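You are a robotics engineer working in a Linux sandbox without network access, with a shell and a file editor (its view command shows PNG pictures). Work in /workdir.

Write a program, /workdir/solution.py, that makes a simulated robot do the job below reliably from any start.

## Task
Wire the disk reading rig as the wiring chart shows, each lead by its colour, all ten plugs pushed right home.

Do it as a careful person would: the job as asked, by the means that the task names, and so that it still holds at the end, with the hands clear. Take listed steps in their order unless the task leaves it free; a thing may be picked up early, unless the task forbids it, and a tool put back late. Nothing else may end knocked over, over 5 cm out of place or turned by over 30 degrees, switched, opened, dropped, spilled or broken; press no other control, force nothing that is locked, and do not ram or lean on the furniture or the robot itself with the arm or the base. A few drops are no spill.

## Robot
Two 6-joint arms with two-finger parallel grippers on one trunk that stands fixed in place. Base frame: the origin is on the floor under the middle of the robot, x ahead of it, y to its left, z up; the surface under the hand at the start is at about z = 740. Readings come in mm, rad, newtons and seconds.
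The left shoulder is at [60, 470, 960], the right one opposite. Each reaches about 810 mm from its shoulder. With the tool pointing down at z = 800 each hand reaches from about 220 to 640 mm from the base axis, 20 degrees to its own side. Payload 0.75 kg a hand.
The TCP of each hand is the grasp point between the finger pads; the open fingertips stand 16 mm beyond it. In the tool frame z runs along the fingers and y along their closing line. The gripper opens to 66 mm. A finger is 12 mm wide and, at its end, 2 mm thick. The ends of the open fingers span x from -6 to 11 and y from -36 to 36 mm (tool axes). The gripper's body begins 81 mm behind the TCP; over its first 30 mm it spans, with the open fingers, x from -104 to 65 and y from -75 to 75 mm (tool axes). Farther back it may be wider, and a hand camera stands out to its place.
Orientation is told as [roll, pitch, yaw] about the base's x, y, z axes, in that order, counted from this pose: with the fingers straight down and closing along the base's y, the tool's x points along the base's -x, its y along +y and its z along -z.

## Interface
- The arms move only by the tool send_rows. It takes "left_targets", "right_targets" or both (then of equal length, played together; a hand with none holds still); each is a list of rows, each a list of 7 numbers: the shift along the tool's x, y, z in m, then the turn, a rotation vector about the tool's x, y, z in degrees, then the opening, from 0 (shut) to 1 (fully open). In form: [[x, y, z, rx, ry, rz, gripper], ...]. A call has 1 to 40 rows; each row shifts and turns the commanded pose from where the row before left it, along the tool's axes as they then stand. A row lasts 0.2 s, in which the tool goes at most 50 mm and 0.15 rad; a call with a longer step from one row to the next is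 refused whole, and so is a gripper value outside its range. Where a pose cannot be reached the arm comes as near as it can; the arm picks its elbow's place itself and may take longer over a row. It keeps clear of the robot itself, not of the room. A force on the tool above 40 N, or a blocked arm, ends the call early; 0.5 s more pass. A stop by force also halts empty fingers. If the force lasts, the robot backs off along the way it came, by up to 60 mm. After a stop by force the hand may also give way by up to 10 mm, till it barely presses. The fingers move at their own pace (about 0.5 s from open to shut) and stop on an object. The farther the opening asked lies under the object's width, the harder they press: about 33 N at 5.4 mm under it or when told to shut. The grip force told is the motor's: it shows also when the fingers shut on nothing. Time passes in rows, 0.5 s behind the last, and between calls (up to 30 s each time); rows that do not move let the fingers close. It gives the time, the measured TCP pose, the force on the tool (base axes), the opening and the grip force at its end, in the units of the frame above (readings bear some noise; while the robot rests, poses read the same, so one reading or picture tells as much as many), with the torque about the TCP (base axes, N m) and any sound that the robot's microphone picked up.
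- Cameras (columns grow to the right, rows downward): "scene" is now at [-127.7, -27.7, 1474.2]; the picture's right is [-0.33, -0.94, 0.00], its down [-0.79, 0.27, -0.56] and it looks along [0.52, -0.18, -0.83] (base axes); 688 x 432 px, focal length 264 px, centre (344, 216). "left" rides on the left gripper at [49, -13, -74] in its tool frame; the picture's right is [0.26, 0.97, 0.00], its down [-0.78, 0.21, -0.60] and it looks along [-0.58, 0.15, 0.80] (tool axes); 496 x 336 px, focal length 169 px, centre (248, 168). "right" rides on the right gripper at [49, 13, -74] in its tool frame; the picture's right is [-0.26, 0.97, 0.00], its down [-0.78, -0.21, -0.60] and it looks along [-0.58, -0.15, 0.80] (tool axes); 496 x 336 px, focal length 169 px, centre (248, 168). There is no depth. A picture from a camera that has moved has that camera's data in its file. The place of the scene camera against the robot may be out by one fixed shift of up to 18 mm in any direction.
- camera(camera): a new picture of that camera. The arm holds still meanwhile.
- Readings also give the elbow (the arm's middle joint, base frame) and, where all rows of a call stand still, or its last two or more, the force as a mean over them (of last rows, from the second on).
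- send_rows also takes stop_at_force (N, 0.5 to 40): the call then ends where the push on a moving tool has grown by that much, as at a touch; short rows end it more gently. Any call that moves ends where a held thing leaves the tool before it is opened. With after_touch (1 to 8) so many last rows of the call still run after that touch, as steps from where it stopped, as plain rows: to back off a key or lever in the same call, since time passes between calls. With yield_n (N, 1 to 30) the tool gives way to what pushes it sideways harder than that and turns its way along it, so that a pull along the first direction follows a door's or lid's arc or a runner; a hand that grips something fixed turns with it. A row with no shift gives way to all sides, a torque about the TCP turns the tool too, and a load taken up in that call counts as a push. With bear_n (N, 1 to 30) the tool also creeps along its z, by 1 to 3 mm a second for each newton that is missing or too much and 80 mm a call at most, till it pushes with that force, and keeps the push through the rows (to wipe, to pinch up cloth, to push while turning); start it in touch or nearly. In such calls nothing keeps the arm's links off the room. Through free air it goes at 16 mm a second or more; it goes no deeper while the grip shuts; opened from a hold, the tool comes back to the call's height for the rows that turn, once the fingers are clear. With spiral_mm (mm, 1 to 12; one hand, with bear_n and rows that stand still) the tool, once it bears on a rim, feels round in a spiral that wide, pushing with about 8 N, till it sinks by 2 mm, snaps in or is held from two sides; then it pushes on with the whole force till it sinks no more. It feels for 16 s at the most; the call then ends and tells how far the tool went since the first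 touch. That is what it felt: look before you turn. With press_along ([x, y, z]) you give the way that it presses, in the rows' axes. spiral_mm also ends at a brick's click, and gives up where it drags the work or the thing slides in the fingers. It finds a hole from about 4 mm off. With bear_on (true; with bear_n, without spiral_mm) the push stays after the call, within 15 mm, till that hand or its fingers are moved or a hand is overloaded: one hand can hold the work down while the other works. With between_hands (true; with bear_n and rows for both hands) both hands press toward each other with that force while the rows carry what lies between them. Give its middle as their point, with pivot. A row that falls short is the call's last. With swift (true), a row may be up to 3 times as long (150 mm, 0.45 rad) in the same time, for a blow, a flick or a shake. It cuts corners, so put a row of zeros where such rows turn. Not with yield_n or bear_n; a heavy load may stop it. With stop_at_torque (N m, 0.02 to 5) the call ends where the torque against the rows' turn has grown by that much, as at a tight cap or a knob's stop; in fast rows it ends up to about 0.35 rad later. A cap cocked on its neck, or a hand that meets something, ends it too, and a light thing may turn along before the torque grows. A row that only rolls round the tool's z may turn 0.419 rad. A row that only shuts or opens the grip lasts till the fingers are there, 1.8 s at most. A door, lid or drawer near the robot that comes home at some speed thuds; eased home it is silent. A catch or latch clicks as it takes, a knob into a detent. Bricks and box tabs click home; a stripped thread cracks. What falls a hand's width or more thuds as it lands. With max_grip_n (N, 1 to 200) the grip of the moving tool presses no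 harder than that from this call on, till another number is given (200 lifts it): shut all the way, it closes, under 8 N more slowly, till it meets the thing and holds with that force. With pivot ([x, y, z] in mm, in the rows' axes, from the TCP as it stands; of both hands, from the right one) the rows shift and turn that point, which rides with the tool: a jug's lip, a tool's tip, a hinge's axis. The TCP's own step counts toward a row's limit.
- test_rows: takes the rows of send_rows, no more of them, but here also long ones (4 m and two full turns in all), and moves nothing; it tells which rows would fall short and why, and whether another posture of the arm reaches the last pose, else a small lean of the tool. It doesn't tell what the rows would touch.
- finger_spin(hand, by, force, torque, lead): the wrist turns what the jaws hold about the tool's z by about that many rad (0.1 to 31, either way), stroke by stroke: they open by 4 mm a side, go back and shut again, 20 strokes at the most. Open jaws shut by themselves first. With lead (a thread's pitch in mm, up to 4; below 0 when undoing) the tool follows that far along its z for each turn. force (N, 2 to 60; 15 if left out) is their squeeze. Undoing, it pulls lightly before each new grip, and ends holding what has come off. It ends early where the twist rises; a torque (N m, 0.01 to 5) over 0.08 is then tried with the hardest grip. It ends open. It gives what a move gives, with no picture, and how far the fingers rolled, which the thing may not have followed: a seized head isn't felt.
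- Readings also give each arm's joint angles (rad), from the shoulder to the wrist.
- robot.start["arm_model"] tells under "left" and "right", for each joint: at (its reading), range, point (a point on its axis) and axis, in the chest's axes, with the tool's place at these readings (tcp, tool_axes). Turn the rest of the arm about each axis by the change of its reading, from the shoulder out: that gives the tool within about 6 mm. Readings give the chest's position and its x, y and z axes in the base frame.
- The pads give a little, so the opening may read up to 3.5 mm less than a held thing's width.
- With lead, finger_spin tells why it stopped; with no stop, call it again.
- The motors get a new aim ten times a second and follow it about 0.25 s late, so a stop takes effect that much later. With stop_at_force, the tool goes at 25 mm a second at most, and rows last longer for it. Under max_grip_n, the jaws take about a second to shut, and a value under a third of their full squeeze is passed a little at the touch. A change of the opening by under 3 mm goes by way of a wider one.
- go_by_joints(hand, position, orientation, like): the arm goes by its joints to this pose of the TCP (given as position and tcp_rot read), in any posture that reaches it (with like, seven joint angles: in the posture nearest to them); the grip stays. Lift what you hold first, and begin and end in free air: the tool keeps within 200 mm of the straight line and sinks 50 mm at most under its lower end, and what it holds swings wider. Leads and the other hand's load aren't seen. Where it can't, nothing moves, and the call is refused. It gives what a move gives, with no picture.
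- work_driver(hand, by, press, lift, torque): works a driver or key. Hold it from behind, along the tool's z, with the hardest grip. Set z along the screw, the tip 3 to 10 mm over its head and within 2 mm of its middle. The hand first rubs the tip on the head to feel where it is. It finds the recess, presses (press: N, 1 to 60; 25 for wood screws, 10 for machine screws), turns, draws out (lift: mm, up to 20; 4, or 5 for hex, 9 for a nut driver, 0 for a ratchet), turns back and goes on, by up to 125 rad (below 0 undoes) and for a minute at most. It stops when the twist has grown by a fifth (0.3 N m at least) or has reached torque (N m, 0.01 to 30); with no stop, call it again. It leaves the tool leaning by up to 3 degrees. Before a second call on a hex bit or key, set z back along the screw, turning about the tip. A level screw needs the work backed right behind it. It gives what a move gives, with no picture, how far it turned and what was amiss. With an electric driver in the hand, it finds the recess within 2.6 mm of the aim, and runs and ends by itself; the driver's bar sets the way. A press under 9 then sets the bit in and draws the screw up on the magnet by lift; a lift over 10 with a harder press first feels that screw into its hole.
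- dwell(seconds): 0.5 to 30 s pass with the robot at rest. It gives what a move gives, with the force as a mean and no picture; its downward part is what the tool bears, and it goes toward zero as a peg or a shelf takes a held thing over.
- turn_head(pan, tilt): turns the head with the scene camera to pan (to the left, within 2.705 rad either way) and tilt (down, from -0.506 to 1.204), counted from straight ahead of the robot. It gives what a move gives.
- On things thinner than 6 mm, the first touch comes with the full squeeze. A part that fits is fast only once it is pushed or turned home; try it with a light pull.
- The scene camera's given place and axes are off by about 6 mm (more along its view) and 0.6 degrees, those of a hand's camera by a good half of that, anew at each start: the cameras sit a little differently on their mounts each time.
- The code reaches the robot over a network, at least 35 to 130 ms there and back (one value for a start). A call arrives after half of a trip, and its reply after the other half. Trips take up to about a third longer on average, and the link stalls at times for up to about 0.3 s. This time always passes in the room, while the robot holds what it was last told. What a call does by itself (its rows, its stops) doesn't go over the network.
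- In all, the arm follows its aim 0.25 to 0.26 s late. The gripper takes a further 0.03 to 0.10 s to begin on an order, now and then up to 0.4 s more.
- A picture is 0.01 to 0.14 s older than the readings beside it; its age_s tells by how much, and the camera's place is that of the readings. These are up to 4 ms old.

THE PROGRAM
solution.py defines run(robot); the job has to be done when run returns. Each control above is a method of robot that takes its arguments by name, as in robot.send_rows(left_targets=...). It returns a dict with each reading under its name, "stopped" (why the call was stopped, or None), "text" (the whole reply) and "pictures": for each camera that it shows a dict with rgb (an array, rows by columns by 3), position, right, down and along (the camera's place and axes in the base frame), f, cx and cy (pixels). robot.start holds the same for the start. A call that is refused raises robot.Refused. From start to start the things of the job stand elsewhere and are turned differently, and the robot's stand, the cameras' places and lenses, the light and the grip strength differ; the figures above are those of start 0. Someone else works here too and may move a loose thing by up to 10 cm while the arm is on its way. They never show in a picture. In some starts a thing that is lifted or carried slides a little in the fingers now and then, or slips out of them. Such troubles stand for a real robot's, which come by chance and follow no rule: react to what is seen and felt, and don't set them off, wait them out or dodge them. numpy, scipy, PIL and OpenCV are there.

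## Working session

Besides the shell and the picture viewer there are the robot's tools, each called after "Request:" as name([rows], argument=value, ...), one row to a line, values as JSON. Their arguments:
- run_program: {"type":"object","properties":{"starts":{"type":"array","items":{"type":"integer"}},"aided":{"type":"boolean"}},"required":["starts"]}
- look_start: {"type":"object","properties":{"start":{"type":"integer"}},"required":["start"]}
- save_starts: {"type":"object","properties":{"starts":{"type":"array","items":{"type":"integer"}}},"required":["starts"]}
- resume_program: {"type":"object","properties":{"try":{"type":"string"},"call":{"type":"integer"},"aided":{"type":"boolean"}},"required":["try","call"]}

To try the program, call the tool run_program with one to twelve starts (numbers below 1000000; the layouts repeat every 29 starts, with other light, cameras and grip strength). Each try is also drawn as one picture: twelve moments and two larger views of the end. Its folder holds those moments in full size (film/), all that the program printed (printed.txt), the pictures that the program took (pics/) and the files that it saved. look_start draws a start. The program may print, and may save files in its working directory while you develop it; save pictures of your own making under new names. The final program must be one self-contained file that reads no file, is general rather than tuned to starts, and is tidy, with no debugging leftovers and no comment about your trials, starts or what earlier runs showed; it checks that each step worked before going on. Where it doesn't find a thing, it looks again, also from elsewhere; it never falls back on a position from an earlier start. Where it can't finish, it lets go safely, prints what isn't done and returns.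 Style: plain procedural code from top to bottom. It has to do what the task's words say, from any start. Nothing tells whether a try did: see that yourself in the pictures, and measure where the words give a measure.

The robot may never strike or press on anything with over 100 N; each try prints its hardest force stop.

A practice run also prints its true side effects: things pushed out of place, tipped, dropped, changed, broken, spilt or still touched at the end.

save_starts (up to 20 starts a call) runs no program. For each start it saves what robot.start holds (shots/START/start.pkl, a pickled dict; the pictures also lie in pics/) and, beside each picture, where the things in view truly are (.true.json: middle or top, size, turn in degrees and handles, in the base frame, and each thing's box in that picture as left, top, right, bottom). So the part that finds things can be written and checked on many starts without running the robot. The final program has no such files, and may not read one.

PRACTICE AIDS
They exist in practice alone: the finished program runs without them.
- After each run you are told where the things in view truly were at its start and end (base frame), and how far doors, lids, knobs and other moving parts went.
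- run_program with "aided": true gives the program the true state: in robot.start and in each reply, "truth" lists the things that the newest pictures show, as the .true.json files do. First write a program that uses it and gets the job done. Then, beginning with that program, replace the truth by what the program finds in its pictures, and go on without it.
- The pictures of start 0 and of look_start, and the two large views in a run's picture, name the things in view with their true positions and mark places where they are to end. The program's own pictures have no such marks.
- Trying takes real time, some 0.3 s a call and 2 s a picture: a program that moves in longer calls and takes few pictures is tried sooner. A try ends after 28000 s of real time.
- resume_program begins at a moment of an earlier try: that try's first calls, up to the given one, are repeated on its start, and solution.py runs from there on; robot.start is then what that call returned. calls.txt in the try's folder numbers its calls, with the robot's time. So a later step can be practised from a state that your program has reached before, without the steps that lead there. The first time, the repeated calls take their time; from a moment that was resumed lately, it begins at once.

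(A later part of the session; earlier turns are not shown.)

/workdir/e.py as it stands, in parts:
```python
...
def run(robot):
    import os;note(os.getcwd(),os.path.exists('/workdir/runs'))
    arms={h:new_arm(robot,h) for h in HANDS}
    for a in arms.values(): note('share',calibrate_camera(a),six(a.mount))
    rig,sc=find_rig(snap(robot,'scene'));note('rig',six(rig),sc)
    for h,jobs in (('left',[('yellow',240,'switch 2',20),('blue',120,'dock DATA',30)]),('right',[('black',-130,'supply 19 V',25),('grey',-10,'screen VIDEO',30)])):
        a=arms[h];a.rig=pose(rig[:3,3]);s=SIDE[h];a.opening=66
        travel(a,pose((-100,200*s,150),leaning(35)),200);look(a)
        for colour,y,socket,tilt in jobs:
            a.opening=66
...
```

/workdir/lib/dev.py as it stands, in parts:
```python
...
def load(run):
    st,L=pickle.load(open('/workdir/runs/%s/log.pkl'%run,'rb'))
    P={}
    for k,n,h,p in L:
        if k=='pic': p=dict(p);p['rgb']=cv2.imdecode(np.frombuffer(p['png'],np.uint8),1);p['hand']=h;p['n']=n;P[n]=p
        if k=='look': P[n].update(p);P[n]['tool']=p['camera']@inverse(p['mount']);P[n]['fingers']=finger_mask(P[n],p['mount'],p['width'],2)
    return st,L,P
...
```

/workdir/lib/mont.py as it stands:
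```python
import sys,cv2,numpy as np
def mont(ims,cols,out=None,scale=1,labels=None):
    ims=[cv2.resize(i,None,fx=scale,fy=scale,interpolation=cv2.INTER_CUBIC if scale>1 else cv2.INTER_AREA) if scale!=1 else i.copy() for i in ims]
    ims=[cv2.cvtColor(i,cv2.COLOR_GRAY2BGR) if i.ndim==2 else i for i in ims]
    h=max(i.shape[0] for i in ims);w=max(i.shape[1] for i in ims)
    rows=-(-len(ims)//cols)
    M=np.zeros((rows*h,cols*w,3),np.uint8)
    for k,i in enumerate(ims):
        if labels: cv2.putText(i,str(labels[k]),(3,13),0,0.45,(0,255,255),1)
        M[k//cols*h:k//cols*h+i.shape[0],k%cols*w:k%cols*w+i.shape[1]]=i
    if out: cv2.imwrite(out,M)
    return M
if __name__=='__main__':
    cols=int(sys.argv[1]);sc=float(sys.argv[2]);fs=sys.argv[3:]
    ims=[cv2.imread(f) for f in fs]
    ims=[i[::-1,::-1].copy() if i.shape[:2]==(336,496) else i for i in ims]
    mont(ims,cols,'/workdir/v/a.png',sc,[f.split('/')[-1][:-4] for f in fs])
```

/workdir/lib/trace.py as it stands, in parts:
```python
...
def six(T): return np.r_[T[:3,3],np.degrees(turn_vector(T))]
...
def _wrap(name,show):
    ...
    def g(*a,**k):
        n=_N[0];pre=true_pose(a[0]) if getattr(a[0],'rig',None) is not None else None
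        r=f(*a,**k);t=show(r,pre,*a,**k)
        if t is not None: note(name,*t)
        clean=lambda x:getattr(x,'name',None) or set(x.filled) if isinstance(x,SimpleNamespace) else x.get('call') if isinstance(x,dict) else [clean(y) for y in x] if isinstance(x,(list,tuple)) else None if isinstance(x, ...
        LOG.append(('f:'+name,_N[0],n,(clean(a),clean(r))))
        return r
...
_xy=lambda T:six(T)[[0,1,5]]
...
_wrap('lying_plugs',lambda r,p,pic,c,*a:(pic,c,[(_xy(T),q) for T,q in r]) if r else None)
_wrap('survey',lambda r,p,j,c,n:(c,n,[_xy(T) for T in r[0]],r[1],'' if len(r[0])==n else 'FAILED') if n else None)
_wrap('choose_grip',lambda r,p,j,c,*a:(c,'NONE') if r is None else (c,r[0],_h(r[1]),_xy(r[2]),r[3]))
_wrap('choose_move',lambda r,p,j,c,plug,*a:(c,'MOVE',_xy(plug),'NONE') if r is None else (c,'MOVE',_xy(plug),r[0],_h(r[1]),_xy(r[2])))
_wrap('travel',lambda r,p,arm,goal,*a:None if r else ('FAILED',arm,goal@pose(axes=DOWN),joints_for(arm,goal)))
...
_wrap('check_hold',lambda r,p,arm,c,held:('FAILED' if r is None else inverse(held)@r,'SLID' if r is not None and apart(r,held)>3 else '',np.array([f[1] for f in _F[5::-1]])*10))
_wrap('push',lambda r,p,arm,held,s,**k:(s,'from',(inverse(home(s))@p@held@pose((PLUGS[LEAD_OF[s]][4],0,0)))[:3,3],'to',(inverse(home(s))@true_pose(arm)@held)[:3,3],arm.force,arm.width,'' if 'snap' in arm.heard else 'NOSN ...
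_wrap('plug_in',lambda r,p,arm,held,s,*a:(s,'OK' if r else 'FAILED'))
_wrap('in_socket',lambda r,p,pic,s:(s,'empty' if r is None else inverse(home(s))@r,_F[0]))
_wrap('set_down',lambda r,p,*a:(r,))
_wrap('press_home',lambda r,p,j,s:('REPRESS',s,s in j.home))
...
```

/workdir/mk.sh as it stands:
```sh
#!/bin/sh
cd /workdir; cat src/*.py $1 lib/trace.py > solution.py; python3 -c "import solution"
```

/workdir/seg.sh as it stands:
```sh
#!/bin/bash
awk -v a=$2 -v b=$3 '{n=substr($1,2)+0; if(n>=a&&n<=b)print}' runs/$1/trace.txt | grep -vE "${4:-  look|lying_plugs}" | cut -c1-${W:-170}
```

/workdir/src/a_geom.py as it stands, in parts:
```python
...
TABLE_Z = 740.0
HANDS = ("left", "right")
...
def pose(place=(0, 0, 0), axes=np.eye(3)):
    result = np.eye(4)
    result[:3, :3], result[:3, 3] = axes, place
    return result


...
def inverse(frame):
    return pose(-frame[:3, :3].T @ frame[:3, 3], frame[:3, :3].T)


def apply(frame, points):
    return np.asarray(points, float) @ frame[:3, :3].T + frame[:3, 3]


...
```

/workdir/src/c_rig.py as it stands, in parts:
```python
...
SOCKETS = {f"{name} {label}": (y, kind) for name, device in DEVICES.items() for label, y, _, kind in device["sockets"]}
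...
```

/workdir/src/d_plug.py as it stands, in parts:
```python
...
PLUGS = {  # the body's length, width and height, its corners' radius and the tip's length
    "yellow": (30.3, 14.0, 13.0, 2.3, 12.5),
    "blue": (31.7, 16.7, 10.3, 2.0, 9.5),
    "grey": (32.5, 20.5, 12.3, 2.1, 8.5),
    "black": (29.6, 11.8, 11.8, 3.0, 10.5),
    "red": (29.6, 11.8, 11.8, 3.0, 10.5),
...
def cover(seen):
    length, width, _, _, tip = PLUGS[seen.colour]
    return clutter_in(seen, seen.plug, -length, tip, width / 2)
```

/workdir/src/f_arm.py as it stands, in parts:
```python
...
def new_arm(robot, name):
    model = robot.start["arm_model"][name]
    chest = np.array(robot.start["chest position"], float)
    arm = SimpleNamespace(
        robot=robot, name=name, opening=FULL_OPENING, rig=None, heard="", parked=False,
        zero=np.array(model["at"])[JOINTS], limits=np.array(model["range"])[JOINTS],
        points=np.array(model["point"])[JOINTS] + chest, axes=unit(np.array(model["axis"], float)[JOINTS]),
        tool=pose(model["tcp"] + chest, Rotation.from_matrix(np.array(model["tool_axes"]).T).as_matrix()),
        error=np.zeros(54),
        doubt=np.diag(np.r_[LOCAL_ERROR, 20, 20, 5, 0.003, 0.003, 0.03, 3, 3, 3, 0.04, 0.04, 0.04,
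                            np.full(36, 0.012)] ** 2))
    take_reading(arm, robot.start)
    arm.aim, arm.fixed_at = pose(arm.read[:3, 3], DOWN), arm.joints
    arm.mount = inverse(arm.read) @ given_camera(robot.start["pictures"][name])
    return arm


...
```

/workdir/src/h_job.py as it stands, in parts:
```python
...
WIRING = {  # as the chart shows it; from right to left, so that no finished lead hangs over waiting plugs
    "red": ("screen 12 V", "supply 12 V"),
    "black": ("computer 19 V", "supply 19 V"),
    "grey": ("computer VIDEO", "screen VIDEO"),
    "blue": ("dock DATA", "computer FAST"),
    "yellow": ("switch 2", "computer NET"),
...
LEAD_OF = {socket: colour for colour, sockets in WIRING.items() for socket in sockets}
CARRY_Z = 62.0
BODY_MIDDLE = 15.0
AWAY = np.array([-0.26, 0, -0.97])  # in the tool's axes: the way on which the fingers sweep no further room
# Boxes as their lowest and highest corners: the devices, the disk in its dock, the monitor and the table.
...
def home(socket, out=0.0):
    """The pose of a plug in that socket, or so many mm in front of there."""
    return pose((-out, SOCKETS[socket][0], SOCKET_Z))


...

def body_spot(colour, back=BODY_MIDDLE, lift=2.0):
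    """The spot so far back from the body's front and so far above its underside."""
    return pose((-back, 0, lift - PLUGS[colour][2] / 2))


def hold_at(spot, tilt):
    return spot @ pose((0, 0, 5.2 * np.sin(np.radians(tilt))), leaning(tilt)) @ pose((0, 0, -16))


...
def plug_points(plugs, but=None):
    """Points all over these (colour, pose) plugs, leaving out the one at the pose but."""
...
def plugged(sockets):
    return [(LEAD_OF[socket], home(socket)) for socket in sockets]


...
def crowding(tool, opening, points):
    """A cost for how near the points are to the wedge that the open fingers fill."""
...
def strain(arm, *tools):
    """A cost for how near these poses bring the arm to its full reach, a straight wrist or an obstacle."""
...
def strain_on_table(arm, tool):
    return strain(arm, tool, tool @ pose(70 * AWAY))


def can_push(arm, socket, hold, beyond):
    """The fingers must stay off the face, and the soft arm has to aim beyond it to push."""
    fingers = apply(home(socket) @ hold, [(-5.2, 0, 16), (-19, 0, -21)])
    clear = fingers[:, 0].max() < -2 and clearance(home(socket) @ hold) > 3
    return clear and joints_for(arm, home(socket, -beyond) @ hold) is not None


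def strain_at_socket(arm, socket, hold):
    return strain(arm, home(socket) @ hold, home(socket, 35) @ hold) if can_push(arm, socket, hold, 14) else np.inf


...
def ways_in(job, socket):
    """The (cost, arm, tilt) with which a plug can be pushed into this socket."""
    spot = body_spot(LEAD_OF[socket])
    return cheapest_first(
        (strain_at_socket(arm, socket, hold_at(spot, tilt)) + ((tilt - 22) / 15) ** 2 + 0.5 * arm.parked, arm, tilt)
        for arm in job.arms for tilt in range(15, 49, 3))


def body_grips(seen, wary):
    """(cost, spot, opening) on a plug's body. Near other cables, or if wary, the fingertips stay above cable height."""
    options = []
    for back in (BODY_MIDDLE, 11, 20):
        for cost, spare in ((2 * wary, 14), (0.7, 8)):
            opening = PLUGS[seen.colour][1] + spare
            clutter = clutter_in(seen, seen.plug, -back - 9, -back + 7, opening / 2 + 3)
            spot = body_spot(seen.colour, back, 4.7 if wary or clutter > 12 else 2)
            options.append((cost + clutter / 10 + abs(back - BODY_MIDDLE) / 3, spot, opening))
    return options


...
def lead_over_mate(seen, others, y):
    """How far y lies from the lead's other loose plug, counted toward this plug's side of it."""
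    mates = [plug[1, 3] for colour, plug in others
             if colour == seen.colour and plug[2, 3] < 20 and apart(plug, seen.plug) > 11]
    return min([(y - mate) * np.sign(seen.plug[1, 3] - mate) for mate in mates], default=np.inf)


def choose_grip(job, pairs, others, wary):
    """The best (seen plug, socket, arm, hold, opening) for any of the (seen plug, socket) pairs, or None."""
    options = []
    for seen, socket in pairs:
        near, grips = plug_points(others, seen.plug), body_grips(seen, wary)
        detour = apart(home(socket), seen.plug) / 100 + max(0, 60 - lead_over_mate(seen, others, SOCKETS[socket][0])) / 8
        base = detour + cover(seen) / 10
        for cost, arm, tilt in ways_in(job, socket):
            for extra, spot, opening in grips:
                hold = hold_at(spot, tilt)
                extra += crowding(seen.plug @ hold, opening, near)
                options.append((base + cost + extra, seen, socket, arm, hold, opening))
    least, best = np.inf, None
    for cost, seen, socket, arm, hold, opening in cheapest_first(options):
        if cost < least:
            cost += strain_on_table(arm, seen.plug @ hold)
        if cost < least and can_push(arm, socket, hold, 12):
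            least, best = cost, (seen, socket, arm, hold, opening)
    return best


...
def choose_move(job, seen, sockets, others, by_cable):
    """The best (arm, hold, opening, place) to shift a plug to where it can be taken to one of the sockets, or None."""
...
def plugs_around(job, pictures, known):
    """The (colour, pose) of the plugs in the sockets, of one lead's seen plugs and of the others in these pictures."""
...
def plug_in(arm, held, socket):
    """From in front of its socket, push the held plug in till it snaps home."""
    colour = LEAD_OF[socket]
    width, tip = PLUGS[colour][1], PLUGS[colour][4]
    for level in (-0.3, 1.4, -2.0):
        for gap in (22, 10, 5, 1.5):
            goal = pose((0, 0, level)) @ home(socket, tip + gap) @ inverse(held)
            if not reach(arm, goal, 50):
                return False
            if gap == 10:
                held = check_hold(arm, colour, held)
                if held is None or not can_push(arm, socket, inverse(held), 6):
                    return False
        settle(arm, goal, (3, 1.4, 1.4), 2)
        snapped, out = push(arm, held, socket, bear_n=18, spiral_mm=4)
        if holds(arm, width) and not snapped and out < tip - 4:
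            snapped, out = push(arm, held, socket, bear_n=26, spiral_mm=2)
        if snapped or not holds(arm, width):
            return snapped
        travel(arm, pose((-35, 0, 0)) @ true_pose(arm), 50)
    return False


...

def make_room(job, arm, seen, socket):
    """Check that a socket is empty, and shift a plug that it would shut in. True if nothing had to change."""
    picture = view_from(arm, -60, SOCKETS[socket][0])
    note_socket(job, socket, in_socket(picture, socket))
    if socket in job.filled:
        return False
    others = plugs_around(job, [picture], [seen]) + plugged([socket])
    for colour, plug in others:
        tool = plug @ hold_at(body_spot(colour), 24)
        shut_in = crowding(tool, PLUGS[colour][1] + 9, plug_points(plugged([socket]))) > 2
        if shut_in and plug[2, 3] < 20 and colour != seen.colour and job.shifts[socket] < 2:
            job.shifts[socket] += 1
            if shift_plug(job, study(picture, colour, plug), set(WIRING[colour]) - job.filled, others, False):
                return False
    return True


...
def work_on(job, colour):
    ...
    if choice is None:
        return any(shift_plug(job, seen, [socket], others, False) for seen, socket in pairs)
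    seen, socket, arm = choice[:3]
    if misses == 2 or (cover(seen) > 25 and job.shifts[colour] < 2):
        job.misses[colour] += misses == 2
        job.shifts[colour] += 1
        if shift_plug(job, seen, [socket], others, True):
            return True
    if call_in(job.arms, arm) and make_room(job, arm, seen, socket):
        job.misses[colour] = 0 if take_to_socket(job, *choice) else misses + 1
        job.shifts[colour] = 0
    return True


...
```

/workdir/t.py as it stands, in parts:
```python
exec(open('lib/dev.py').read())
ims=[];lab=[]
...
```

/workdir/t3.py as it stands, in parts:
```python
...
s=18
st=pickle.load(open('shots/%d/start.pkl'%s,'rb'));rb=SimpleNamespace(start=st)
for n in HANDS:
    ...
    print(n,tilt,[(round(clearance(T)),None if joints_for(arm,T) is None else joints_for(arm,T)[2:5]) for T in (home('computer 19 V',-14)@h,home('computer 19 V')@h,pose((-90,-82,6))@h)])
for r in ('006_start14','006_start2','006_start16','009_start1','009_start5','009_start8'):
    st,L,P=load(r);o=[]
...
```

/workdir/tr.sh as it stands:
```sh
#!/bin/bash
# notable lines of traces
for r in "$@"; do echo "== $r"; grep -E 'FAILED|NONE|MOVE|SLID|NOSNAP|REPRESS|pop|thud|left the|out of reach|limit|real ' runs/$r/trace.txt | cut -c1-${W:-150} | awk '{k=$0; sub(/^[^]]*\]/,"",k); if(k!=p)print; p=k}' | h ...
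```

```bash
cd /workdir && grep -h -i -E 'pop' runs/0*/trace.txt | cut -c1-200 | head -5; python3 - <<'EOF'
def sub(path, old, new):
    s=open(path).read()
    assert s.count(old)==1, (path, old, s.count(old))
    open(path,'w').write(s.replace(old,new))
sub('src/h_job.py','def make_room(job, arm, seen, socket):','def make_room(job, arm, loose, socket):')
sub('src/h_job.py','plugs_around(job, [picture], [seen]) + plugged([socket])','plugs_around(job, [picture], loose) + plugged([socket])')
sub('src/h_job.py','colour != seen.colour and job.shifts[socket]','colour != LEAD_OF[socket] and job.shifts[socket]')
sub('src/h_job.py','and make_room(job, arm, seen, socket):','and make_room(job, arm, loose, socket):')
sub('src/f_arm.py','rig=None,','rig=pose((0, 0, TABLE_Z)),')
s=open('lib/trace.py').read().split('\n')
o=[]
for l in s:
    if l.startswith("_wrap('survey'"): l="_wrap('survey',lambda r,p,j,c,n:(c,n,[(_xy(x.plug),x.picture,'cover %d'%cover(x),len(x.cable)) for x in r],'' if len(r)==n else 'FAILED') if n else None)"
    if l.startswith("_wrap('choose_grip'"): l="_wrap('choose_grip',lambda r,p,j,*a:('NONE',) if r is None else (r[0].colour,r[2],_h(r[3]),'open %d'%r[4],'lift %.1f'%(apply(r[0].plug@r[3],(5.2,0,16))[2]),_xy(r[0].plug),r[1]))"
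    if l.startswith("_wrap('choose_move'"): l="_wrap('choose_move',lambda r,p,j,x,*a:(x.colour,'MOVE',_xy(x.plug),'NONE') if r is None else (x.colour,'MOVE',_xy(x.plug),r[0],_h(r[1]),_xy(r[3])))"
    if l.startswith("_wrap('push'"): l=l.replace("'' if 'snap' in arm.heard else","'' if r[0] else")
    if l.startswith("_wrap('set_down'"): l="_wrap('set_down',lambda r,p,*a:())"
    if l.startswith("_h="): l="_h=lambda h:'tilt %d back %d'%(round(np.degrees(np.arccos(min(1,-h[2,2])))),round(np.linalg.norm(apply(h,(0,0,16))[:2])))"
    if 'clean=lambda' in l: l=l.replace("getattr(x,'name',None) or set(x.filled) if","(getattr(x,'name',None) or (set(x.filled) if hasattr(x,'filled') else (x.colour,x.plug,x.picture.get('call')))) if")
    o.append(l)
open('lib/trace.py','w').write('\n'.join(o))
EOF
cat > t2.py <<'EOF'
exec(open('lib/dev.py').read())
np.set_printoptions(precision=0)
LAY=pickle.load(open('lay.pkl','rb'))
_h=lambda h:'%d/%d'%(round(np.degrees(np.arccos(min(1,-h[2,2])))),round(np.linalg.norm(apply(h,(0,0,16))[:2])))
pic=load('009_start1')[2][16];pic['fingers'][:]=1
def mk(c,T): return SimpleNamespace(colour=c,plug=T,picture=pic,cable=[T@pose((-PLUGS[c][0]-19-6*k,0,0)) for k in range(8)],clutter=np.zeros(pic['fingers'].shape,np.float32))
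for s in map(int,sys.argv[1:]):
    st=pickle.load(open('shots/%d/start.pkl'%s,'rb'));rb=SimpleNamespace(start=st)
    job=SimpleNamespace(arms=[new_arm(rb,n) for n in HANDS],filled=set())
    for a in job.arms: a.rig=pose((-8,0,0))@LAY[s][0]
    loose=[(c,pose((8,0,0))@T) for c,T in LAY[s][1]];o=[];t0=time.time()
    for c in WIRING:
        for k in range(5):
            so=[x for x in WIRING[c] if x not in job.filled]
            if not so: break
            pl=[mk(c,T) for T in sorted([T for cc,T in loose if cc==c],key=lambda T:-T[1,3])];oth=loose+plugged(job.filled)
            pairs=[(x,k) for x,k in zip(pl*2,so) if lead_over_mate(x,oth,SOCKETS[k][0])>28]
            r=choose_grip(job,pairs,oth,False)
            if r is None:
                x,k=pairs[0]
                t=time.time();m=choose_move(job,x,[k],oth,False)
                o.append('MOVE(%s %s>%s %.0fs)'%(c,six(x.plug)[[0,1,5]],m and (m[0].name[0],_h(m[1]),str(six(m[3])[[0,1,5]])),time.time()-t))
                if m is None: break
                loose=[(cc,m[3] if T is x.plug else T) for cc,T in loose]
            else:
                x,so,a,h,op=r;T0=x.plug
                o.append('%s%s:%.0f+%.0f'%(a.name[0].upper(),_h(h).replace('/15',''),strain_on_table(a,T0@h),strain_at_socket(a,so,h)))
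                job.filled.add(so);loose=[(cc,T) for cc,T in loose if T is not T0]
                for cc,T in loose:
                    if crowding(T@hold_at(body_spot(cc),24),PLUGS[cc][1]+9,plug_points(plugged([so])))>2: o.append('SHUT(%s)'%cc)
    print(s,' '.join(o),'%.0fs'%(time.time()-t0),flush=True)
EOF
(python3 t2.py 0 1 2 3 4 5 6 7 8 9 > o1.txt 2>&1 & python3 t2.py 10 11 12 13 14 15 16 17 18 19 > o2.txt 2>&1; wait); cat o1.txt o2.txt
```

```text
[43 69s]   REPLY None ['heard: pop']
[83 134s]   REPLY None ['heard: pop']
[91 150s]   REPLY None ['heard: pop']
[99 162s]   REPLY None ['heard: pop']
[134 213s]   REPLY None ['heard: pop']
0 R27:0+0 R18:0+0 R24:0+0 SHUT(grey) R27:0+0 R27:0+0 R21:0+0 L21:0+0 L21:0+0 L21:0+0 L27:0+0 4s
1 R15:0+0 R30:1+0 R24:0+0 R24:0+0 R27:0+0 R21:0+0 L21:0+0 L21:0+0 L21:0+0 L21:0+0 4s
2 R15:0+0 R24:3+0 R24:0+0 R27:0+0 R27:0+0 R21:0+0 L21:0+0 L30:0+0 L18:1+0 L15:0+0 5s
3 R21:0+0 R27:0+0 R27:0+0 R24:0+0 MOVE(grey [-44.   6.  -9.]>('l', '20/15', '[-70.   6.   0.]') 3s) R27:0+0 L21:0+0 L21:0+0 L18:0+0 L21:0+0 L15:0+0 9s
4 R15:3+0 R24:7+1 R24:0+0 R24:1+3 R27:0+1 R21:0+0 R21:0+0 L21:0+0 L21:0+0 MOVE(yellow [-116.  224.   -8.]>('l', '20/15', '[-110.  194.    0.]') 3s) R21:0+0 10s
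5 R21:0+0 R27:0+0 R24:0+0 R27:0+0 R27:0+0 L21:0+0 L21:0+0 L21:0+0 SHUT(yellow) L18:0+0 L33:0+0 5s
6 R15:2+0 R24:5+0 R24:0+0 R24:0+0 R27:0+0 R21:0+0 L21:0+0 L21:0+0 L21:0+0 L21:0+0 7s
7 R27:0+0 R18:0+0 R24:0+0 R27:0+0 R27:0+0 R21:0+0 L27:0+0 L21:0+0 L21:0+0 L21:0+0 5s
8 R15:2+0 R24:5+0 R24:0+0 R24:0+0 R27:0+0 R21:0+0 L21:0+0 L21:0+0 L21:0+0 L21:0+0 6s
9 R27:0+0 R18:0+0 R27:0+0 R24:0+0 MOVE(grey [-33.  38. -23.]>('l', '20/15', '[-70.  38.   0.]') 1s) R27:0+0 L30:1+0 L21:0+0 L21:0+0 L15:0+0 L15:1+0 7s
10 R18:0+0 R27:0+0 R24:0+0 R24:0+0 R27:0+0 R21:0+0 L27:0+0 L21:0+0 L21:0+0 L21:0+0 4s
11 R15:1+0 R21:4+3 R24:0+0 SHUT(grey) R24:0+1 R39/20:3+0 R21:0+0 L21:0+0 R21:0+0 L15:0+0 L15:0+0 5s
12 R21:0+0 R27:0+0 R24:0+0 R27:0+0 R27:0+0 L21:0+0 L21:0+0 L21:0+0 L15:1+0 L15:1+0 5s
13 R27:3+0 SHUT(black) R15:1+0 R24:0+0 R39:0+0 R27:0+0 L21:0+0 L21:0+0 L18:0+0 L15:0+0 L15:0+0 6s
14 R21:0+0 R27:0+0 R27:0+0 L36:1+0 R30:0+0 L21:0+0 L21:0+0 L21:0+0 L18:0+0 L21:0+0 5s
15 R15:1+0 R24:3+0 R27:0+0 R24:0+0 R27:0+0 R21:0+0 L21:0+0 L21:0+0 L18:0+0 L21:0+0 6s
16 R15:3+0 R27:11+0 R24:0+0 R27:0+2 R27:0+0 R21:0+0 L24:0+0 L21:0+0 L18:0+0 L15:0+0 7s
17 R27:0+0 R15:0+0 R24:0+0 R27:0+0 R27:0+0 R21:0+0 L21:0+0 L21:0+0 L15:0+0 L18:0+0 5s
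18 R21:0+0 R27:0+0 R27:0+0 MOVE(black [-123.  -79.    1.]>None 1s) MOVE(grey [-91. -34. -25.]>('l', '20/15', '[-135.  -34.    0.]') 2s) R27:0+0 L27:0+0 L21:0+0 L21:0+0 L15:0+0 L18:0+0 9s
19 R18:0+0 R27:0+0 R27:0+0 R24:0+0 R27:0+0 R21:0+0 L21:0+0 L21:0+0 L15:1+0 L15:0+0 5s
```

```bash
cd /workdir && grep -E 'choose_grip|choose_move' runs/010_start18/trace.txt | cut -c1-140 | head -20; cat > t.py <<'EOF'
exec(open('lib/dev.py').read())
LAY=pickle.load(open('lay.pkl','rb'))
for s in (18,14,2,7,10):
    st=pickle.load(open('shots/%d/start.pkl'%s,'rb'));rb=SimpleNamespace(start=st)
    job=SimpleNamespace(arms=[new_arm(rb,n) for n in HANDS],filled=set())
    print(s,six(LAY[s][0]))
    for off in (-8,0,8):
        for a in job.arms: a.rig=pose((off,0,0))@LAY[s][0]
        print(off,[(k,[(round(c,1),a.name[0],t) for c,a,t in ways_in(job,k)[:1]]) for k in LEAD_OF if not ways_in(job,k) or ways_in(job,k)[0][0]>1])
EOF
python3 t.py
```

```text
[26 35s] choose_grip red R tilt 21 back 15 [-175.9 -771.8 -70.3] screen 12 V
[50 71s] choose_grip red R tilt 27 back 15 [-175.2 -591. 38.4] screen 12 V
[74 109s] choose_grip red R tilt 21 back 15 [-158.3 -197. 11.4] supply 12 V
[74 109s] choose_move red MOVE [-168.7 -145.6 11.3] R tilt 16 back 49 [-135. -235.6 0. ]
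[87 125s] choose_grip red R tilt 21 back 15 [-158.5 -197.7 11.2] supply 12 V
[112 158s] choose_grip red R tilt 27 back 15 [-169.9 -138.7 77.5] screen 12 V
[131 188s] choose_grip red R tilt 30 back 15 [ -14.8 -179.5 22.1] screen 12 V
[133 192s] choose_move black MOVE [ -5.4 -254.6 -55.7] NONE
[160 225s] choose_grip black R tilt 42 back 15 [-95.5 -75.8 40.8] computer 19 V
[198 286s] choose_grip black R tilt 42 back 15 [-92.5 -72.9 39.2] computer 19 V
[232 337s] choose_grip black NONE
[232 337s] choose_move black MOVE [ -22.9 -238.4 -56.7] L tilt 48 back 60 [ -70. -178.4 -20. ]
[244 359s] choose_grip black NONE
[244 359s] choose_move black MOVE [ -24. -244.4 -60.4] L tilt 48 back 60 [ -70. -259.4 -45. ]
[260 388s] choose_grip black NONE
[260 388s] choose_move black MOVE [ -23.8 -251.6 -63.8] NONE
[268 404s] choose_grip grey L tilt 21 back 15 [-42.1 9.8 -20.6] computer VIDEO
[290 435s] choose_grip grey NONE
[290 435s] choose_move grey MOVE [-51.6 -51.2 -5.4] L tilt 24 back 15 [ -70. -111.2 0. ]
[308 460s] choose_grip grey R tilt 42 back 15 [ 0.2 -116.3 22.7] screen VIDEO
18 [576.8  81.  740.    0.    0.    0. ]
-8 [('computer 19 V', [])]
0 [('computer 19 V', [])]
8 [('computer 19 V', [])]
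14 [553.4  84.  740.    0.    0.    0. ]
-8 []
0 [('computer 19 V', [(1.3, 'l', 39)])]
8 [('computer 19 V', [(1.8, 'l', 42)])]
2 [564.2 -21.  740.    0.    0.    0. ]
-8 []
0 []
8 []
7 [564.2 -18.  740.    0.    0.    0. ]
-8 []
0 []
8 []
10 [546.2 -33.  740.    0.    0.    0. ]
-8 []
0 []
8 []
```

```bash
cd /workdir && cat > lib/ed.py <<'EOF'
def sub(path, old, new, n=1):
    path='/workdir/'+path
    s=open(path).read()
    assert s.count(old)==n, (path, old, s.count(old))
    open(path,'w').write(s.replace(old,new))
J='src/h_job.py'
EOF
python3 - <<'EOF'
exec(open('lib/ed.py').read())
sub(J,'BODY_MIDDLE = 15.0\n','BODY_FRONT, BODY_MIDDLE, BODY_REAR = 11.0, 15.0, 21.0\n')
sub(J,'def body_spot(colour, back=BODY_MIDDLE,','def body_spot(colour, back=BODY_REAR,')
sub(J,'(BODY_MIDDLE, 11, 20)','(BODY_FRONT, BODY_MIDDLE, BODY_REAR)')
sub(J,'''    return strain(arm, home(socket) @ hold, home(socket, 35) @ hold) if can_push(arm, socket, hold, 14) else np.inf
''','''    for cost, beyond in ((0, 14), (8, 7)):
        if can_push(arm, socket, hold, beyond):
            return cost + strain(arm, home(socket) @ hold, home(socket, 35) @ hold)
    return np.inf
''')
sub(J,'''            cost += strain_on_table(arm, seen.plug @ hold)
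        if cost < least and can_push(arm, socket, hold, 12):
''','''            cost += strain_on_table(arm, seen.plug @ hold) + strain_at_socket(arm, socket, hold) / 2
        if cost < least:
''')
sub(J,'range(15, 49, 3)','range(15, 52, 3)')
sub(J,'inverse(held), 6):','inverse(held), 2):')
sub(J,'tool = plug @ hold_at(body_spot(colour), 24)','tool = plug @ hold_at(body_spot(colour, BODY_MIDDLE), 24)')
sub('t2.py','body_spot(cc),24','body_spot(cc,15),24')
EOF
sed -i 's/for s in (18,14,2,7,10)/for s in (18,)/; s/(-8,0,8)/(-8,0,8,16)/' t.py; python3 t.py; python3 t2.py 18 14 16; python3 - <<'EOF'
import json
for s in range(20):
    d=json.load(open('/workdir/shots/%d/pics/000_scene.true.json'%s)) if s or 1 else 0
    if s==0: print(str(d)[:600])
    break
EOF
W=190 ./seg.sh 010_start18 205 226
```

```text
18 [576.8  81.  740.    0.    0.    0. ]
-8 [('computer 19 V', [(2.4, 'r', 45)])]
0 [('computer 19 V', [(10.4, 'r', 45)])]
8 [('computer 19 V', [])]
16 [('computer 19 V', [])]
18 R21:0+0 R27:0+0 R27:0+0 R48:0+0 MOVE(grey [-91. -34. -25.]>('l', '20/15', '[-70. -49.   0.]') 3s) R39:0+0 L27:0+0 L21:0+0 L21:0+0 L15:0+0 L18:0+0 16s
14 R21:0+0 R27:0+0 R27:0+0 L36:1+0 R30:0+0 L21:0+0 L21:0+0 L21:0+0 L18:0+0 L21:0+0 11s
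16 R15:3+0 R27:11+0 R24:0+0 R24:0+1 R27:0+0 R21:0+0 L24:0+0 L21:0+0 L18:0+0 L15:0+0 15s
{'time_s': 0.0, 'things': [{'name': 'yellow network lead', 'centre': [325.0, 156.0, 743.0], 'corners': [[269.0, 164.0, 742.0], [294.0, 108.0, 742.0], [404.0, 163.0, 746.0], [383.0, 210.0, 746.0]], 'top_z': 747.0, 'box': [216, 227, 255, 266]}, {'name': 'yellow network plug', 'centre': [409.0, 222.0, 746.0], 'size': [14.0, 13.0, 43.0], 'yaw': -66.0, 'tilt': 90, 'foot_top_z': [740.0, 753.0], 'box': [207, 226, 218, 238]}, {'name': 'yellow network plug', 'centre': [430.0, 175.0, 746.0], 'size': [14.0, 13.0, 43.0], 'yaw': -65.0, 'tilt': 90, 'foot_top_z': [740.0, 753.0], 'box': [222, 216, 233, 228]},
[210 307s] settle  [ 0.3 -0.1 1.1] -> [ 1. -0.5 -0.7]
[211 308s] grip black [-0.5 0. 0.7 0. 0.1 0. ] width 11.00 (1.00, 0.89) q [ 1.5 -1.2 0.2]
[216 316s] check_hold [ 1.2 -0.2 0.8 -0. 0. -0.1]  [5.9 5.8 6.3 5.2 5.8 5.4]
[218 318s] settle  [-0.9 -0. -1.1] -> [-0.9 -0. -1.1]
[219 321s]   REPLY the right tool went since the first touch: [6.5, 0.1, 0.3] | heard: snap | stopped in row 2 (right hand): sank
[219 321s] push computer 19 V from [-2.4 -0. -1.7] to [ 2.4 0.2 -0.6] [-3.9 -2.8 5.2] 11.00 
[219 321s] plug_in computer 19 V OK
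[222 324s] in_socket computer 19 V [ 2. -0.7 -0.2 -0.1 0.4 -1.7] (1.00, 0.80)
```

```bash
cd /workdir && ./mk.sh
```

```text
(no output)
```

Request:
run_program(starts=[9,18,16,17,13,11])

```text
start 9: the program ran to its end; ended at 580 s after 401 calls; force stops 0; side effects: none; picture: runs/011_start9/film.png
truly, at the start (base frame, mm): yellow network lead middle [262.0, 276.0, 743.0]; yellow network plug middle [365.0, 306.0, 746.0], turned -88.0 degrees; yellow network plug middle [367.0, 254.0, 746.0], turned -88.0 degrees; blue data lead middle [276.0, 129.0, 743.0]; blue data plug middle [375.0, 164.0, 745.0], turned -85.0 degrees; blue data plug middle [380.0, 112.0, 745.0], turned -85.0 degrees; grey video lead middle [355.0, 128.0, 747.0]; grey video plug middle [461.0, 112.0, 746.0], turned -113.0 degrees; grey video plug middle [440.0, 64.0, 746.0], turned -113.0 degrees; black power lead middle [355.0, -4.0, 743.0]; black power plug middle [457.0, 24.0, 746.0], turned -89.0 degrees; black power plug middle [458.0, -28.0, 746.0], turned -89.0 degrees; red power lead middle [346.0, -245.0, 743.0]; red power plug middle [451.0, -245.0, 746.0], turned -104.0 degrees; red power plug middle [438.0, -295.0, 746.0], turned -104.0 degrees
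truly, at the end (base frame, mm): yellow network lead middle [395.0, 219.0, 766.0]; yellow network plug middle [489.0, 318.0, 780.0], turned -90.0 degrees; yellow network plug middle [489.0, 120.0, 780.0], turned -90.0 degrees; blue data lead middle [387.0, 137.0, 761.0]; blue data plug middle [486.0, 194.0, 780.0], turned -90.0 degrees; blue data plug middle [485.0, 82.0, 780.0], turned -90.0 degrees; grey video lead middle [385.0, -59.0, 765.0]; grey video plug middle [485.0, -1.0, 780.0], turned -90.0 degrees; grey video plug middle [486.0, -118.0, 780.0], turned -90.0 degrees; black power lead middle [393.0, -138.0, 764.0]; black power plug middle [487.0, -47.0, 780.0], turned -90.0 degrees; black power plug middle [487.0, -228.0, 780.0], turned -90.0 degrees; red power lead middle [387.0, -215.0, 761.0]; red power plug middle [487.0, -168.0, 780.0], turned -90.0 degrees; red power plug middle [487.0, -262.0, 780.0], turned -90.0 degrees; pink t-shirt middle [377.0, -656.0, 768.0], its own corners (two of the hem, then the upper outer ends) [[314.0, -638.0, 742.0], [343.0, -725.0, 742.0], [373.0, -752.0, 741.0], [333.0, -574.0, 741.0]], the middle of its top edge [477.0, -677.0, 742.0], 20% lying open
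All ten plugs are home.

start 18: the program ran to its end; ended at 843 s after 541 calls; force stops 1, the hardest at 42 N; side effects: none; picture: runs/011_start18/film.png
truly, at the start (base frame, mm): yellow network lead middle [372.0, 306.0, 743.0]; yellow network plug middle [478.0, 322.0, 746.0], turned -95.0 degrees; yellow network plug middle [473.0, 270.0, 746.0], turned -95.0 degrees; blue data lead middle [373.0, 145.0, 744.0]; blue data plug middle [466.0, 201.0, 745.0], turned -74.0 degrees; blue data plug middle [473.0, 150.0, 745.0], turned -72.0 degrees; grey video lead middle [385.0, 118.0, 743.0]; grey video plug middle [489.0, 99.0, 746.0], turned -114.0 degrees; grey video plug middle [467.0, 52.0, 746.0], turned -115.0 degrees; black power lead middle [349.0, -38.0, 745.0]; black power plug middle [436.0, 2.0, 746.0], turned -89.0 degrees; black power plug middle [437.0, -50.0, 746.0], turned -89.0 degrees; red power lead middle [273.0, -109.0, 740.0]; red power plug middle [368.0, -64.0, 746.0], turned -79.0 degrees; red power plug middle [378.0, -115.0, 746.0], turned -79.0 degrees
truly, at the end (base frame, mm): yellow network lead middle [445.0, 269.0, 765.0]; yellow network plug middle [539.0, 368.0, 780.0], turned -90.0 degrees; yellow network plug middle [539.0, 170.0, 780.0], turned -90.0 degrees; blue data lead middle [437.0, 188.0, 760.0]; blue data plug middle [536.0, 244.0, 780.0], turned -90.0 degrees; blue data plug middle [536.0, 132.0, 780.0], turned -90.0 degrees; grey video lead middle [437.0, -9.0, 760.0]; grey video plug middle [535.0, 49.0, 780.0], turned -90.0 degrees; grey video plug middle [535.0, -68.0, 780.0], turned -90.0 degrees; black power lead middle [473.0, -112.0, 787.0]; black power plug middle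 [537.0, 2.0, 780.0], turned -88.0 degrees; black power plug middle [537.0, -178.0, 780.0], turned -90.0 degrees; red power lead middle [437.0, -165.0, 760.0]; red power plug middle [537.0, -118.0, 780.0], turned -90.0 degrees; red power plug middle [537.0, -212.0, 780.0], turned -90.0 degrees; pink t-shirt middle [427.0, -606.0, 768.0], its own corners (two of the hem, then the upper outer ends) [[364.0, -588.0, 742.0], [393.0, -675.0, 742.0], [423.0, -702.0, 741.0], [383.0, -524.0, 741.0]], the middle of its top edge [527.0, -627.0, 742.0], 20% lying open
All ten plugs are home.

start 16: the program ran to its end; ended at 609 s after 367 calls; force stops 0; side effects: none; picture: runs/011_start16/film.png
truly, at the start (base frame, mm): yellow network lead middle [286.0, 185.0, 743.0]; yellow network plug middle [388.0, 150.0, 746.0], turned -123.0 degrees; yellow network plug middle [359.0, 106.0, 746.0], turned -123.0 degrees; blue data lead middle [297.0, 30.0, 743.0]; blue data plug middle [401.0, 44.0, 745.0], turned -96.0 degrees; blue data plug middle [395.0, -7.0, 745.0], turned -96.0 degrees; grey video lead middle [254.0, -58.0, 743.0]; grey video plug middle [359.0, -59.0, 746.0], turned -105.0 degrees; grey video plug middle [346.0, -109.0, 746.0], turned -105.0 degrees; black power lead middle [252.0, -186.0, 743.0]; black power plug middle [358.0, -186.0, 746.0], turned -104.0 degrees; black power plug middle [345.0, -236.0, 746.0], turned -104.0 degrees; red power lead middle [289.0, -373.0, 743.0]; red power plug middle [374.0, -311.0, 746.0], turned -69.0 degrees; red power plug middle [393.0, -360.0, 746.0], turned -69.0 degrees; wiring chart middle [700.0, 42.0, 906.0], turned -91.0 degrees
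truly, at the end (base frame, mm): yellow network lead middle [345.0, 119.0, 766.0]; yellow network plug middle [439.0, 218.0, 780.0], turned -90.0 degrees; yellow network plug middle [439.0, 20.0, 780.0], turned -90.0 degrees; blue data lead middle [336.0, 36.0, 760.0]; blue data plug middle [435.0, 94.0, 780.0], turned -90.0 degrees; blue data plug middle [435.0, -18.0, 780.0], turned -89.0 degrees; grey video lead middle [336.0, -160.0, 761.0]; grey video plug middle [435.0, -101.0, 779.0], turned -90.0 degrees; grey video plug middle [435.0, -218.0, 780.0], turned -90.0 degrees; black power lead middle [343.0, -237.0, 763.0]; black power plug middle [437.0, -147.0, 780.0], turned -90.0 degrees; black power plug middle [437.0, -328.0, 780.0], turned -90.0 degrees; red power lead middle [337.0, -315.0, 761.0]; red power plug middle [437.0, -268.0, 780.0], turned -90.0 degrees; red power plug middle [437.0, -362.0, 780.0], turned -90.0 degrees
All ten plugs are home.

start 17: the program ran to its end; ended at 478 s after 325 calls; force stops 1, the hardest at 40 N; side effects: none; picture: runs/011_start17/film.png
truly, at the start (base frame, mm): yellow network lead middle [324.0, 220.0, 743.0]; yellow network plug middle [431.0, 219.0, 746.0], turned -105.0 degrees; yellow network plug middle [418.0, 169.0, 746.0], turned -105.0 degrees; blue data lead middle [303.0, 38.0, 743.0]; blue data plug middle [380.0, 106.0, 745.0], turned -65.0 degrees; blue data plug middle [408.0, 60.0, 745.0], turned -64.0 degrees; grey video lead middle [302.0, 5.0, 745.0]; grey video plug middle [410.0, 8.0, 746.0], turned -102.0 degrees; grey video plug middle [394.0, -41.0, 746.0], turned -103.0 degrees; black power lead middle [352.0, -152.0, 743.0]; black power plug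 middle [457.0, -144.0, 746.0], turned -100.0 degrees; black power plug middle [448.0, -195.0, 746.0], turned -100.0 degrees; red power lead middle [350.0, -300.0, 743.0]; red power plug middle [455.0, -291.0, 746.0], turned -99.0 degrees; red power plug middle [447.0, -342.0, 746.0], turned -99.0 degrees; wiring chart middle [746.0, -55.0, 906.0], turned -87.0 degrees
truly, at the end (base frame, mm): yellow network lead middle [395.0, 170.0, 764.0]; yellow network plug middle [489.0, 268.0, 780.0], turned -90.0 degrees; yellow network plug middle [488.0, 70.0, 780.0], turned -90.0 degrees; blue data lead middle [387.0, 88.0, 760.0]; blue data plug middle [486.0, 144.0, 780.0], turned -90.0 degrees; blue data plug middle [485.0, 32.0, 780.0], turned -90.0 degrees; grey video lead middle [387.0, -109.0, 762.0]; grey video plug middle [485.0, -51.0, 780.0], turned -90.0 degrees; grey video plug middle [485.0, -168.0, 780.0], turned -90.0 degrees; black power lead middle [393.0, -187.0, 763.0]; black power plug middle [487.0, -97.0, 780.0], turned -90.0 degrees; black power plug middle [487.0, -278.0, 780.0], turned -90.0 degrees; red power lead middle [387.0, -266.0, 760.0]; red power plug middle [486.0, -218.0, 779.0], turned -89.0 degrees; red power plug middle [487.0, -312.0, 780.0], turned -90.0 degrees
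All ten plugs are home.

start 13: the program ran to its end; ended at 417 s after 284 calls; force stops 0; side effects: none; picture: runs/011_start13/film.png
truly, at the start (base frame, mm): yellow network lead middle [339.0, 288.0, 743.0]; yellow network plug middle [444.0, 302.0, 746.0], turned -97.0 degrees; yellow network plug middle [439.0, 250.0, 746.0], turned -95.0 degrees; blue data lead middle [328.0, 192.0, 743.0]; blue data plug middle [433.0, 190.0, 745.0], turned -104.0 degrees; blue data plug middle [421.0, 143.0, 745.0], turned -108.0 degrees; grey video lead middle [292.0, 33.0, 743.0]; grey video plug middle [397.0, 37.0, 746.0], turned -102.0 degrees; grey video plug middle [386.0, -13.0, 746.0], turned -102.0 degrees; black power lead middle [354.0, -114.0, 743.0]; black power plug middle [458.0, -98.0, 746.0], turned -96.0 degrees; black power plug middle [453.0, -150.0, 746.0], turned -96.0 degrees; red power lead middle [318.0, -286.0, 743.0]; red power plug middle [409.0, -233.0, 746.0], turned -74.0 degrees; red power plug middle [423.0, -283.0, 746.0], turned -74.0 degrees
truly, at the end (base frame, mm): yellow network lead middle [396.0, 219.0, 765.0]; yellow network plug middle [489.0, 318.0, 780.0], turned -90.0 degrees; yellow network plug middle [489.0, 120.0, 780.0], turned -90.0 degrees; blue data lead middle [387.0, 138.0, 760.0]; blue data plug middle [486.0, 194.0, 780.0], turned -90.0 degrees; blue data plug middle [486.0, 82.0, 780.0], turned -90.0 degrees; grey video lead middle [386.0, -60.0, 761.0]; grey video plug middle [485.0, -1.0, 779.0], turned -90.0 degrees; grey video plug middle [485.0, -118.0, 780.0], turned -90.0 degrees; black power lead middle [393.0, -137.0, 764.0]; black power plug middle [487.0, -47.0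, 780.0], turned -90.0 degrees; black power plug middle [487.0, -228.0, 780.0], turned -90.0 degrees; red power lead middle [387.0, -215.0, 760.0]; red power plug middle [487.0, -168.0, 780.0], turned -90.0 degrees; red power plug middle [487.0, -262.0, 780.0], turned -90.0 degrees; pink t-shirt middle [377.0, -656.0, 768.0], its own corners (two of the hem, then the upper outer ends) [[314.0, -638.0, 742.0], [343.0, -725.0, 742.0], [373.0, -752.0, 741.0], [333.0, -574.0, 741.0]], the middle of its top edge [477.0, -677.0, 742.0], 20% lying open
All ten plugs are home.

start 11: the program ran to its end; ended at 548 s after 361 calls; force stops 0; side effects: none; picture: runs/011_start11/film.png
truly, at the start (base frame, mm): yellow network lead middle [260.0, 215.0, 743.0]; yellow network plug middle [363.0, 185.0, 746.0], turned -120.0 degrees; yellow network plug middle [337.0, 140.0, 746.0], turned -120.0 degrees; blue data lead middle [297.0, 68.0, 743.0]; blue data plug middle [402.0, 62.0, 745.0], turned -108.0 degrees; blue data plug middle [387.0, 12.0, 745.0], turned -108.0 degrees; grey video lead middle [347.0, -141.0, 744.0]; grey video plug middle [425.0, -71.0, 746.0], turned -63.0 degrees; grey video plug middle [449.0, -117.0, 746.0], turned -63.0 degrees; black power lead middle [348.0, -189.0, 744.0]; black power plug middle [451.0, -169.0, 746.0], turned -94.0 degrees; black power plug middle [449.0, -223.0, 746.0], turned -94.0 degrees; red power lead middle [340.0, -352.0, 743.0]; red power plug middle [427.0, -293.0, 746.0], turned -70.0 degrees; red power plug middle [445.0, -342.0, 746.0], turned -70.0 degrees
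truly, at the end (base frame, mm): yellow network lead middle [395.0, 121.0, 766.0]; yellow network plug middle [488.0, 218.0, 780.0], turned -90.0 degrees; yellow network plug middle [488.0, 21.0, 780.0], turned -92.0 degrees; blue data lead middle [386.0, 38.0, 766.0]; blue data plug middle [485.0, 94.0, 780.0], turned -90.0 degrees; blue data plug middle [485.0, -18.0, 780.0], turned -90.0 degrees; grey video lead middle [386.0, -161.0, 765.0]; grey video plug middle [485.0, -101.0, 780.0], turned -90.0 degrees; grey video plug middle [486.0, -218.0, 780.0], turned -90.0 degrees; black power lead middle [409.0, -247.0, 772.0]; black power plug middle [484.0, -148.0, 780.0], turned -88.0 degrees; black power plug middle [487.0, -328.0, 780.0], turned -90.0 degrees; red power lead middle [387.0, -315.0, 761.0]; red power plug middle [487.0, -268.0, 780.0], turned -90.0 degrees; red power plug middle [487.0, -362.0, 780.0], turned -90.0 degrees
All ten plugs are home.
```

```bash
cd /workdir; N=30 ./tr.sh 011_start11 011_start17 011_start18; grep -E 'computer 19 V' runs/011_start11/trace.txt | cut -c1-170
```

```text
== 011_start11
[62 92s] choose_move grey MOVE [-32.5 -46.6 23.8] R tilt 20 back 15 [-90. -61.6 0. ]
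[162 234s] check_hold [ -0.5 0.1 3.4 -0.2 -13.8 0.5] SLID [6.7 8.3 7.7 8.1 6.3 8. ]
[162 234s] plug_in computer VIDEO FAILED
[212 320s] push computer FAST from [-1.5 0.2 0.6] to [-7.3 2.1 -2.9] [-5.3 10.2 1.9] 15.80 NOSNAP
[220 341s] push computer FAST from [-0.5 -0.2 1.4] to [-5.1 4.9 0.2] [-2.2 12.9 -0.8] 15.80 NOSNAP
[221 344s] push computer FAST from [ 4.4 5.1 -0.3] to [-3.8 2.2 -5.2] [-13.6 1.3 -1.7] 15.80 NOSNAP
[225 349s] check_hold [ -1. -0.3 4.3 -0.2 -23.1 -0.6] SLID [7.6 9. 7.7 9.5 7.1 7.2]
[225 349s] plug_in computer FAST FAILED
[230 357s] reach FAILED R [-118.5 79.5 19.6 -3.2 -20.7 -17.3] [5.8 1.3 8.1] [ -4.1 -13.1 12.5] 16.00
[361 548s] real 838 cpu 73
== 011_start17
[124 190s] push screen VIDEO from [-1.7 0.1 0. ] to [-6.5 1.3 4.7] [-13.8 -0.5 1.2] 19.90 NOSNAP
[128 194s] check_hold [-1.3 0.3 3.5 0.3 -9.7 0. ] SLID [7.2 9. 8.7 8.5 7.1 8. ]
[128 194s] plug_in screen VIDEO FAILED
[177 265s] push computer VIDEO from [-1.9 -0.3 -0.5] to [-2.6 0.2 -3.7] [-1.7 -2.4 1.6] 19.90 NOSNAP
[178 270s]   REPLY the right tool went since the first touch: [7.7, 0.1, -0.8] | heard: snap | stopped in row 2 (right hand): the force on the tool pa
[196 306s] push computer VIDEO from [ 5.1 -1. 1.1] to [2.5 0.1 3.7] [-12.3 -2.4 0.9] 19.90 NOSNAP
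[200 310s] press_home REPRESS computer VIDEO True
[325 478s] real 689 cpu 61
== 011_start18
[59 86s] grip red FAILED width 13.00 (1.00, 0.73) q [1.8 0.6 0.3]
[79 119s] grip red FAILED width 12.80 (1.00, 0.84) q [1.8 0.7 0.4]
[90 132s] choose_move red MOVE [-172.8 -135.8 83.1] R tilt 10 back 66 [-135. -165.8 83.1]
[115 175s] grip red FAILED width 12.70 (1.00, 0.89) q [1.7 0.7 0.5]
[183 283s] push computer 19 V from [-1.7 -0.2 -1.6] to [-5.2 4.2 -7.3] [-24.2 -16.8 -1.4] 11.00 NOSNAP
[184 294s]   REPLY the right tool went since the first touch: [13.2, -0.2, 3.7] | stopped in row 2 (right hand): the force on the tool passed its limi
[184 294s] push computer 19 V from [ 5.3 4.3 -7.8] to [ 7.7 4. -3.8] [ 6.2 8.5 -1.3] 11.00 NOSNAP
[189 299s] check_hold FAILED  [0.2 1.1 1.1 1.7 1. 1.1]
[189 299s] plug_in computer 19 V FAILED
[195 312s] reach FAILED R [-113.9 -112.4 18.5 25. -36.9 65.4] [ 2.9 5.3 11.8] [1.6 1.7 8.3] 11.00
[206 336s] travel FAILED R [-115.4 -114.2 21. 21.9 -44.3 49.8] None
[206 336s] reach FAILED R [-115.4 -114.2 21. 21.9 -44.3 49.8] [12.8 10.8 21. ] [-2.2 -3.2 3.5] 27.80
[206 336s] grip black FAILED width 27.80 (1.00, 0.93) q [1.8 2.7 0.2]
[209 345s] choose_move black MOVE [-101.2 -95.7 54.2] R tilt 20 back 49 [-135. -95.7 0. ]
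[224 374s] choose_grip NONE
[224 374s] choose_move black MOVE [-151.5 -69.5 58. ] R tilt 20 back 15 [-135. -99.5 20. ]
[253 425s] check_hold FAILED  [1.7 1.9 3.9 3.4 3.4 3.9]
[253 425s] plug_in computer 19 V FAILED
[287 479s] choose_grip NONE
[287 479s] choose_move grey MOVE [-68.3 -37.5 -23.4] L tilt 20 back 15 [-90. -52.5 0. ]
[307 511s] choose_grip NONE
[307 511s] choose_move grey MOVE [-79.5 -61.7 -17.8] L tilt 20 back 15 [-90. -91.7 0. ]
[355 588s] travel FAILED R [-102.5 -92.6 20.5 -6.3 -26.9 -26.2] None
[355 588s] reach FAILED R [-102.5 -92.6 20.5 -6.3 -26.9 -26.2] [ 2.2 1.4 17.6] [-2. -2.8 2.2] 36.60
[355 588s] grip grey FAILED width 36.60 (1.00, 0.75) q [ 0.7 -0.5 1.3]
[366 602s] travel FAILED R [-103.2 -91.8 21.2 -6.4 -27.6 -26.5] None
[366 602s] settle FAILED [3.6 0. 5.6] -> [3.6 0. 5.6]
[366 602s] grip grey FAILED width 28.80 (1.00, 0.67) q [ 0.7 -0.5 1.3]
[370 607s] choose_move grey MOVE [ -78.6 -100.4 -23. ] L tilt 20 back 51 [-110. -100.4 0. ]
[409 683s] push screen VIDEO from [-2.2 0.4 -0.4] to [-6.9 9.7 -1.4] [-9.6 7.7 4.4] 20.00 NOSNAP
[60 89s] choose_grip black R tilt 24 back 15 open 25 lift 2.0 [ -35.3 -105. -3.9] computer 19 V
[62 92s] in_socket computer 19 V empty (1.00, 0.00)
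[76 116s] choose_grip black R tilt 24 back 15 open 25 lift 2.0 [ -66.9 -103.7 -6.6] computer 19 V
[78 120s] in_socket computer 19 V empty (1.00, 0.00)
[93 142s] push computer 19 V from [-2. 0.4 -1. ] to [ 1.1 -0.3 -1.1] [-4.5 -3.7 4.2] 10.80 
[93 142s] plug_in computer 19 V OK
[96 145s] in_socket computer 19 V [ 0.7 -0.1 -0.1 0.1 0.3 0.1] (1.00, 0.83)
[351 538s] in_socket computer 19 V [-0.5 -0.5 -0. 0. 0.2 1.2] (1.00, 0.86)
```

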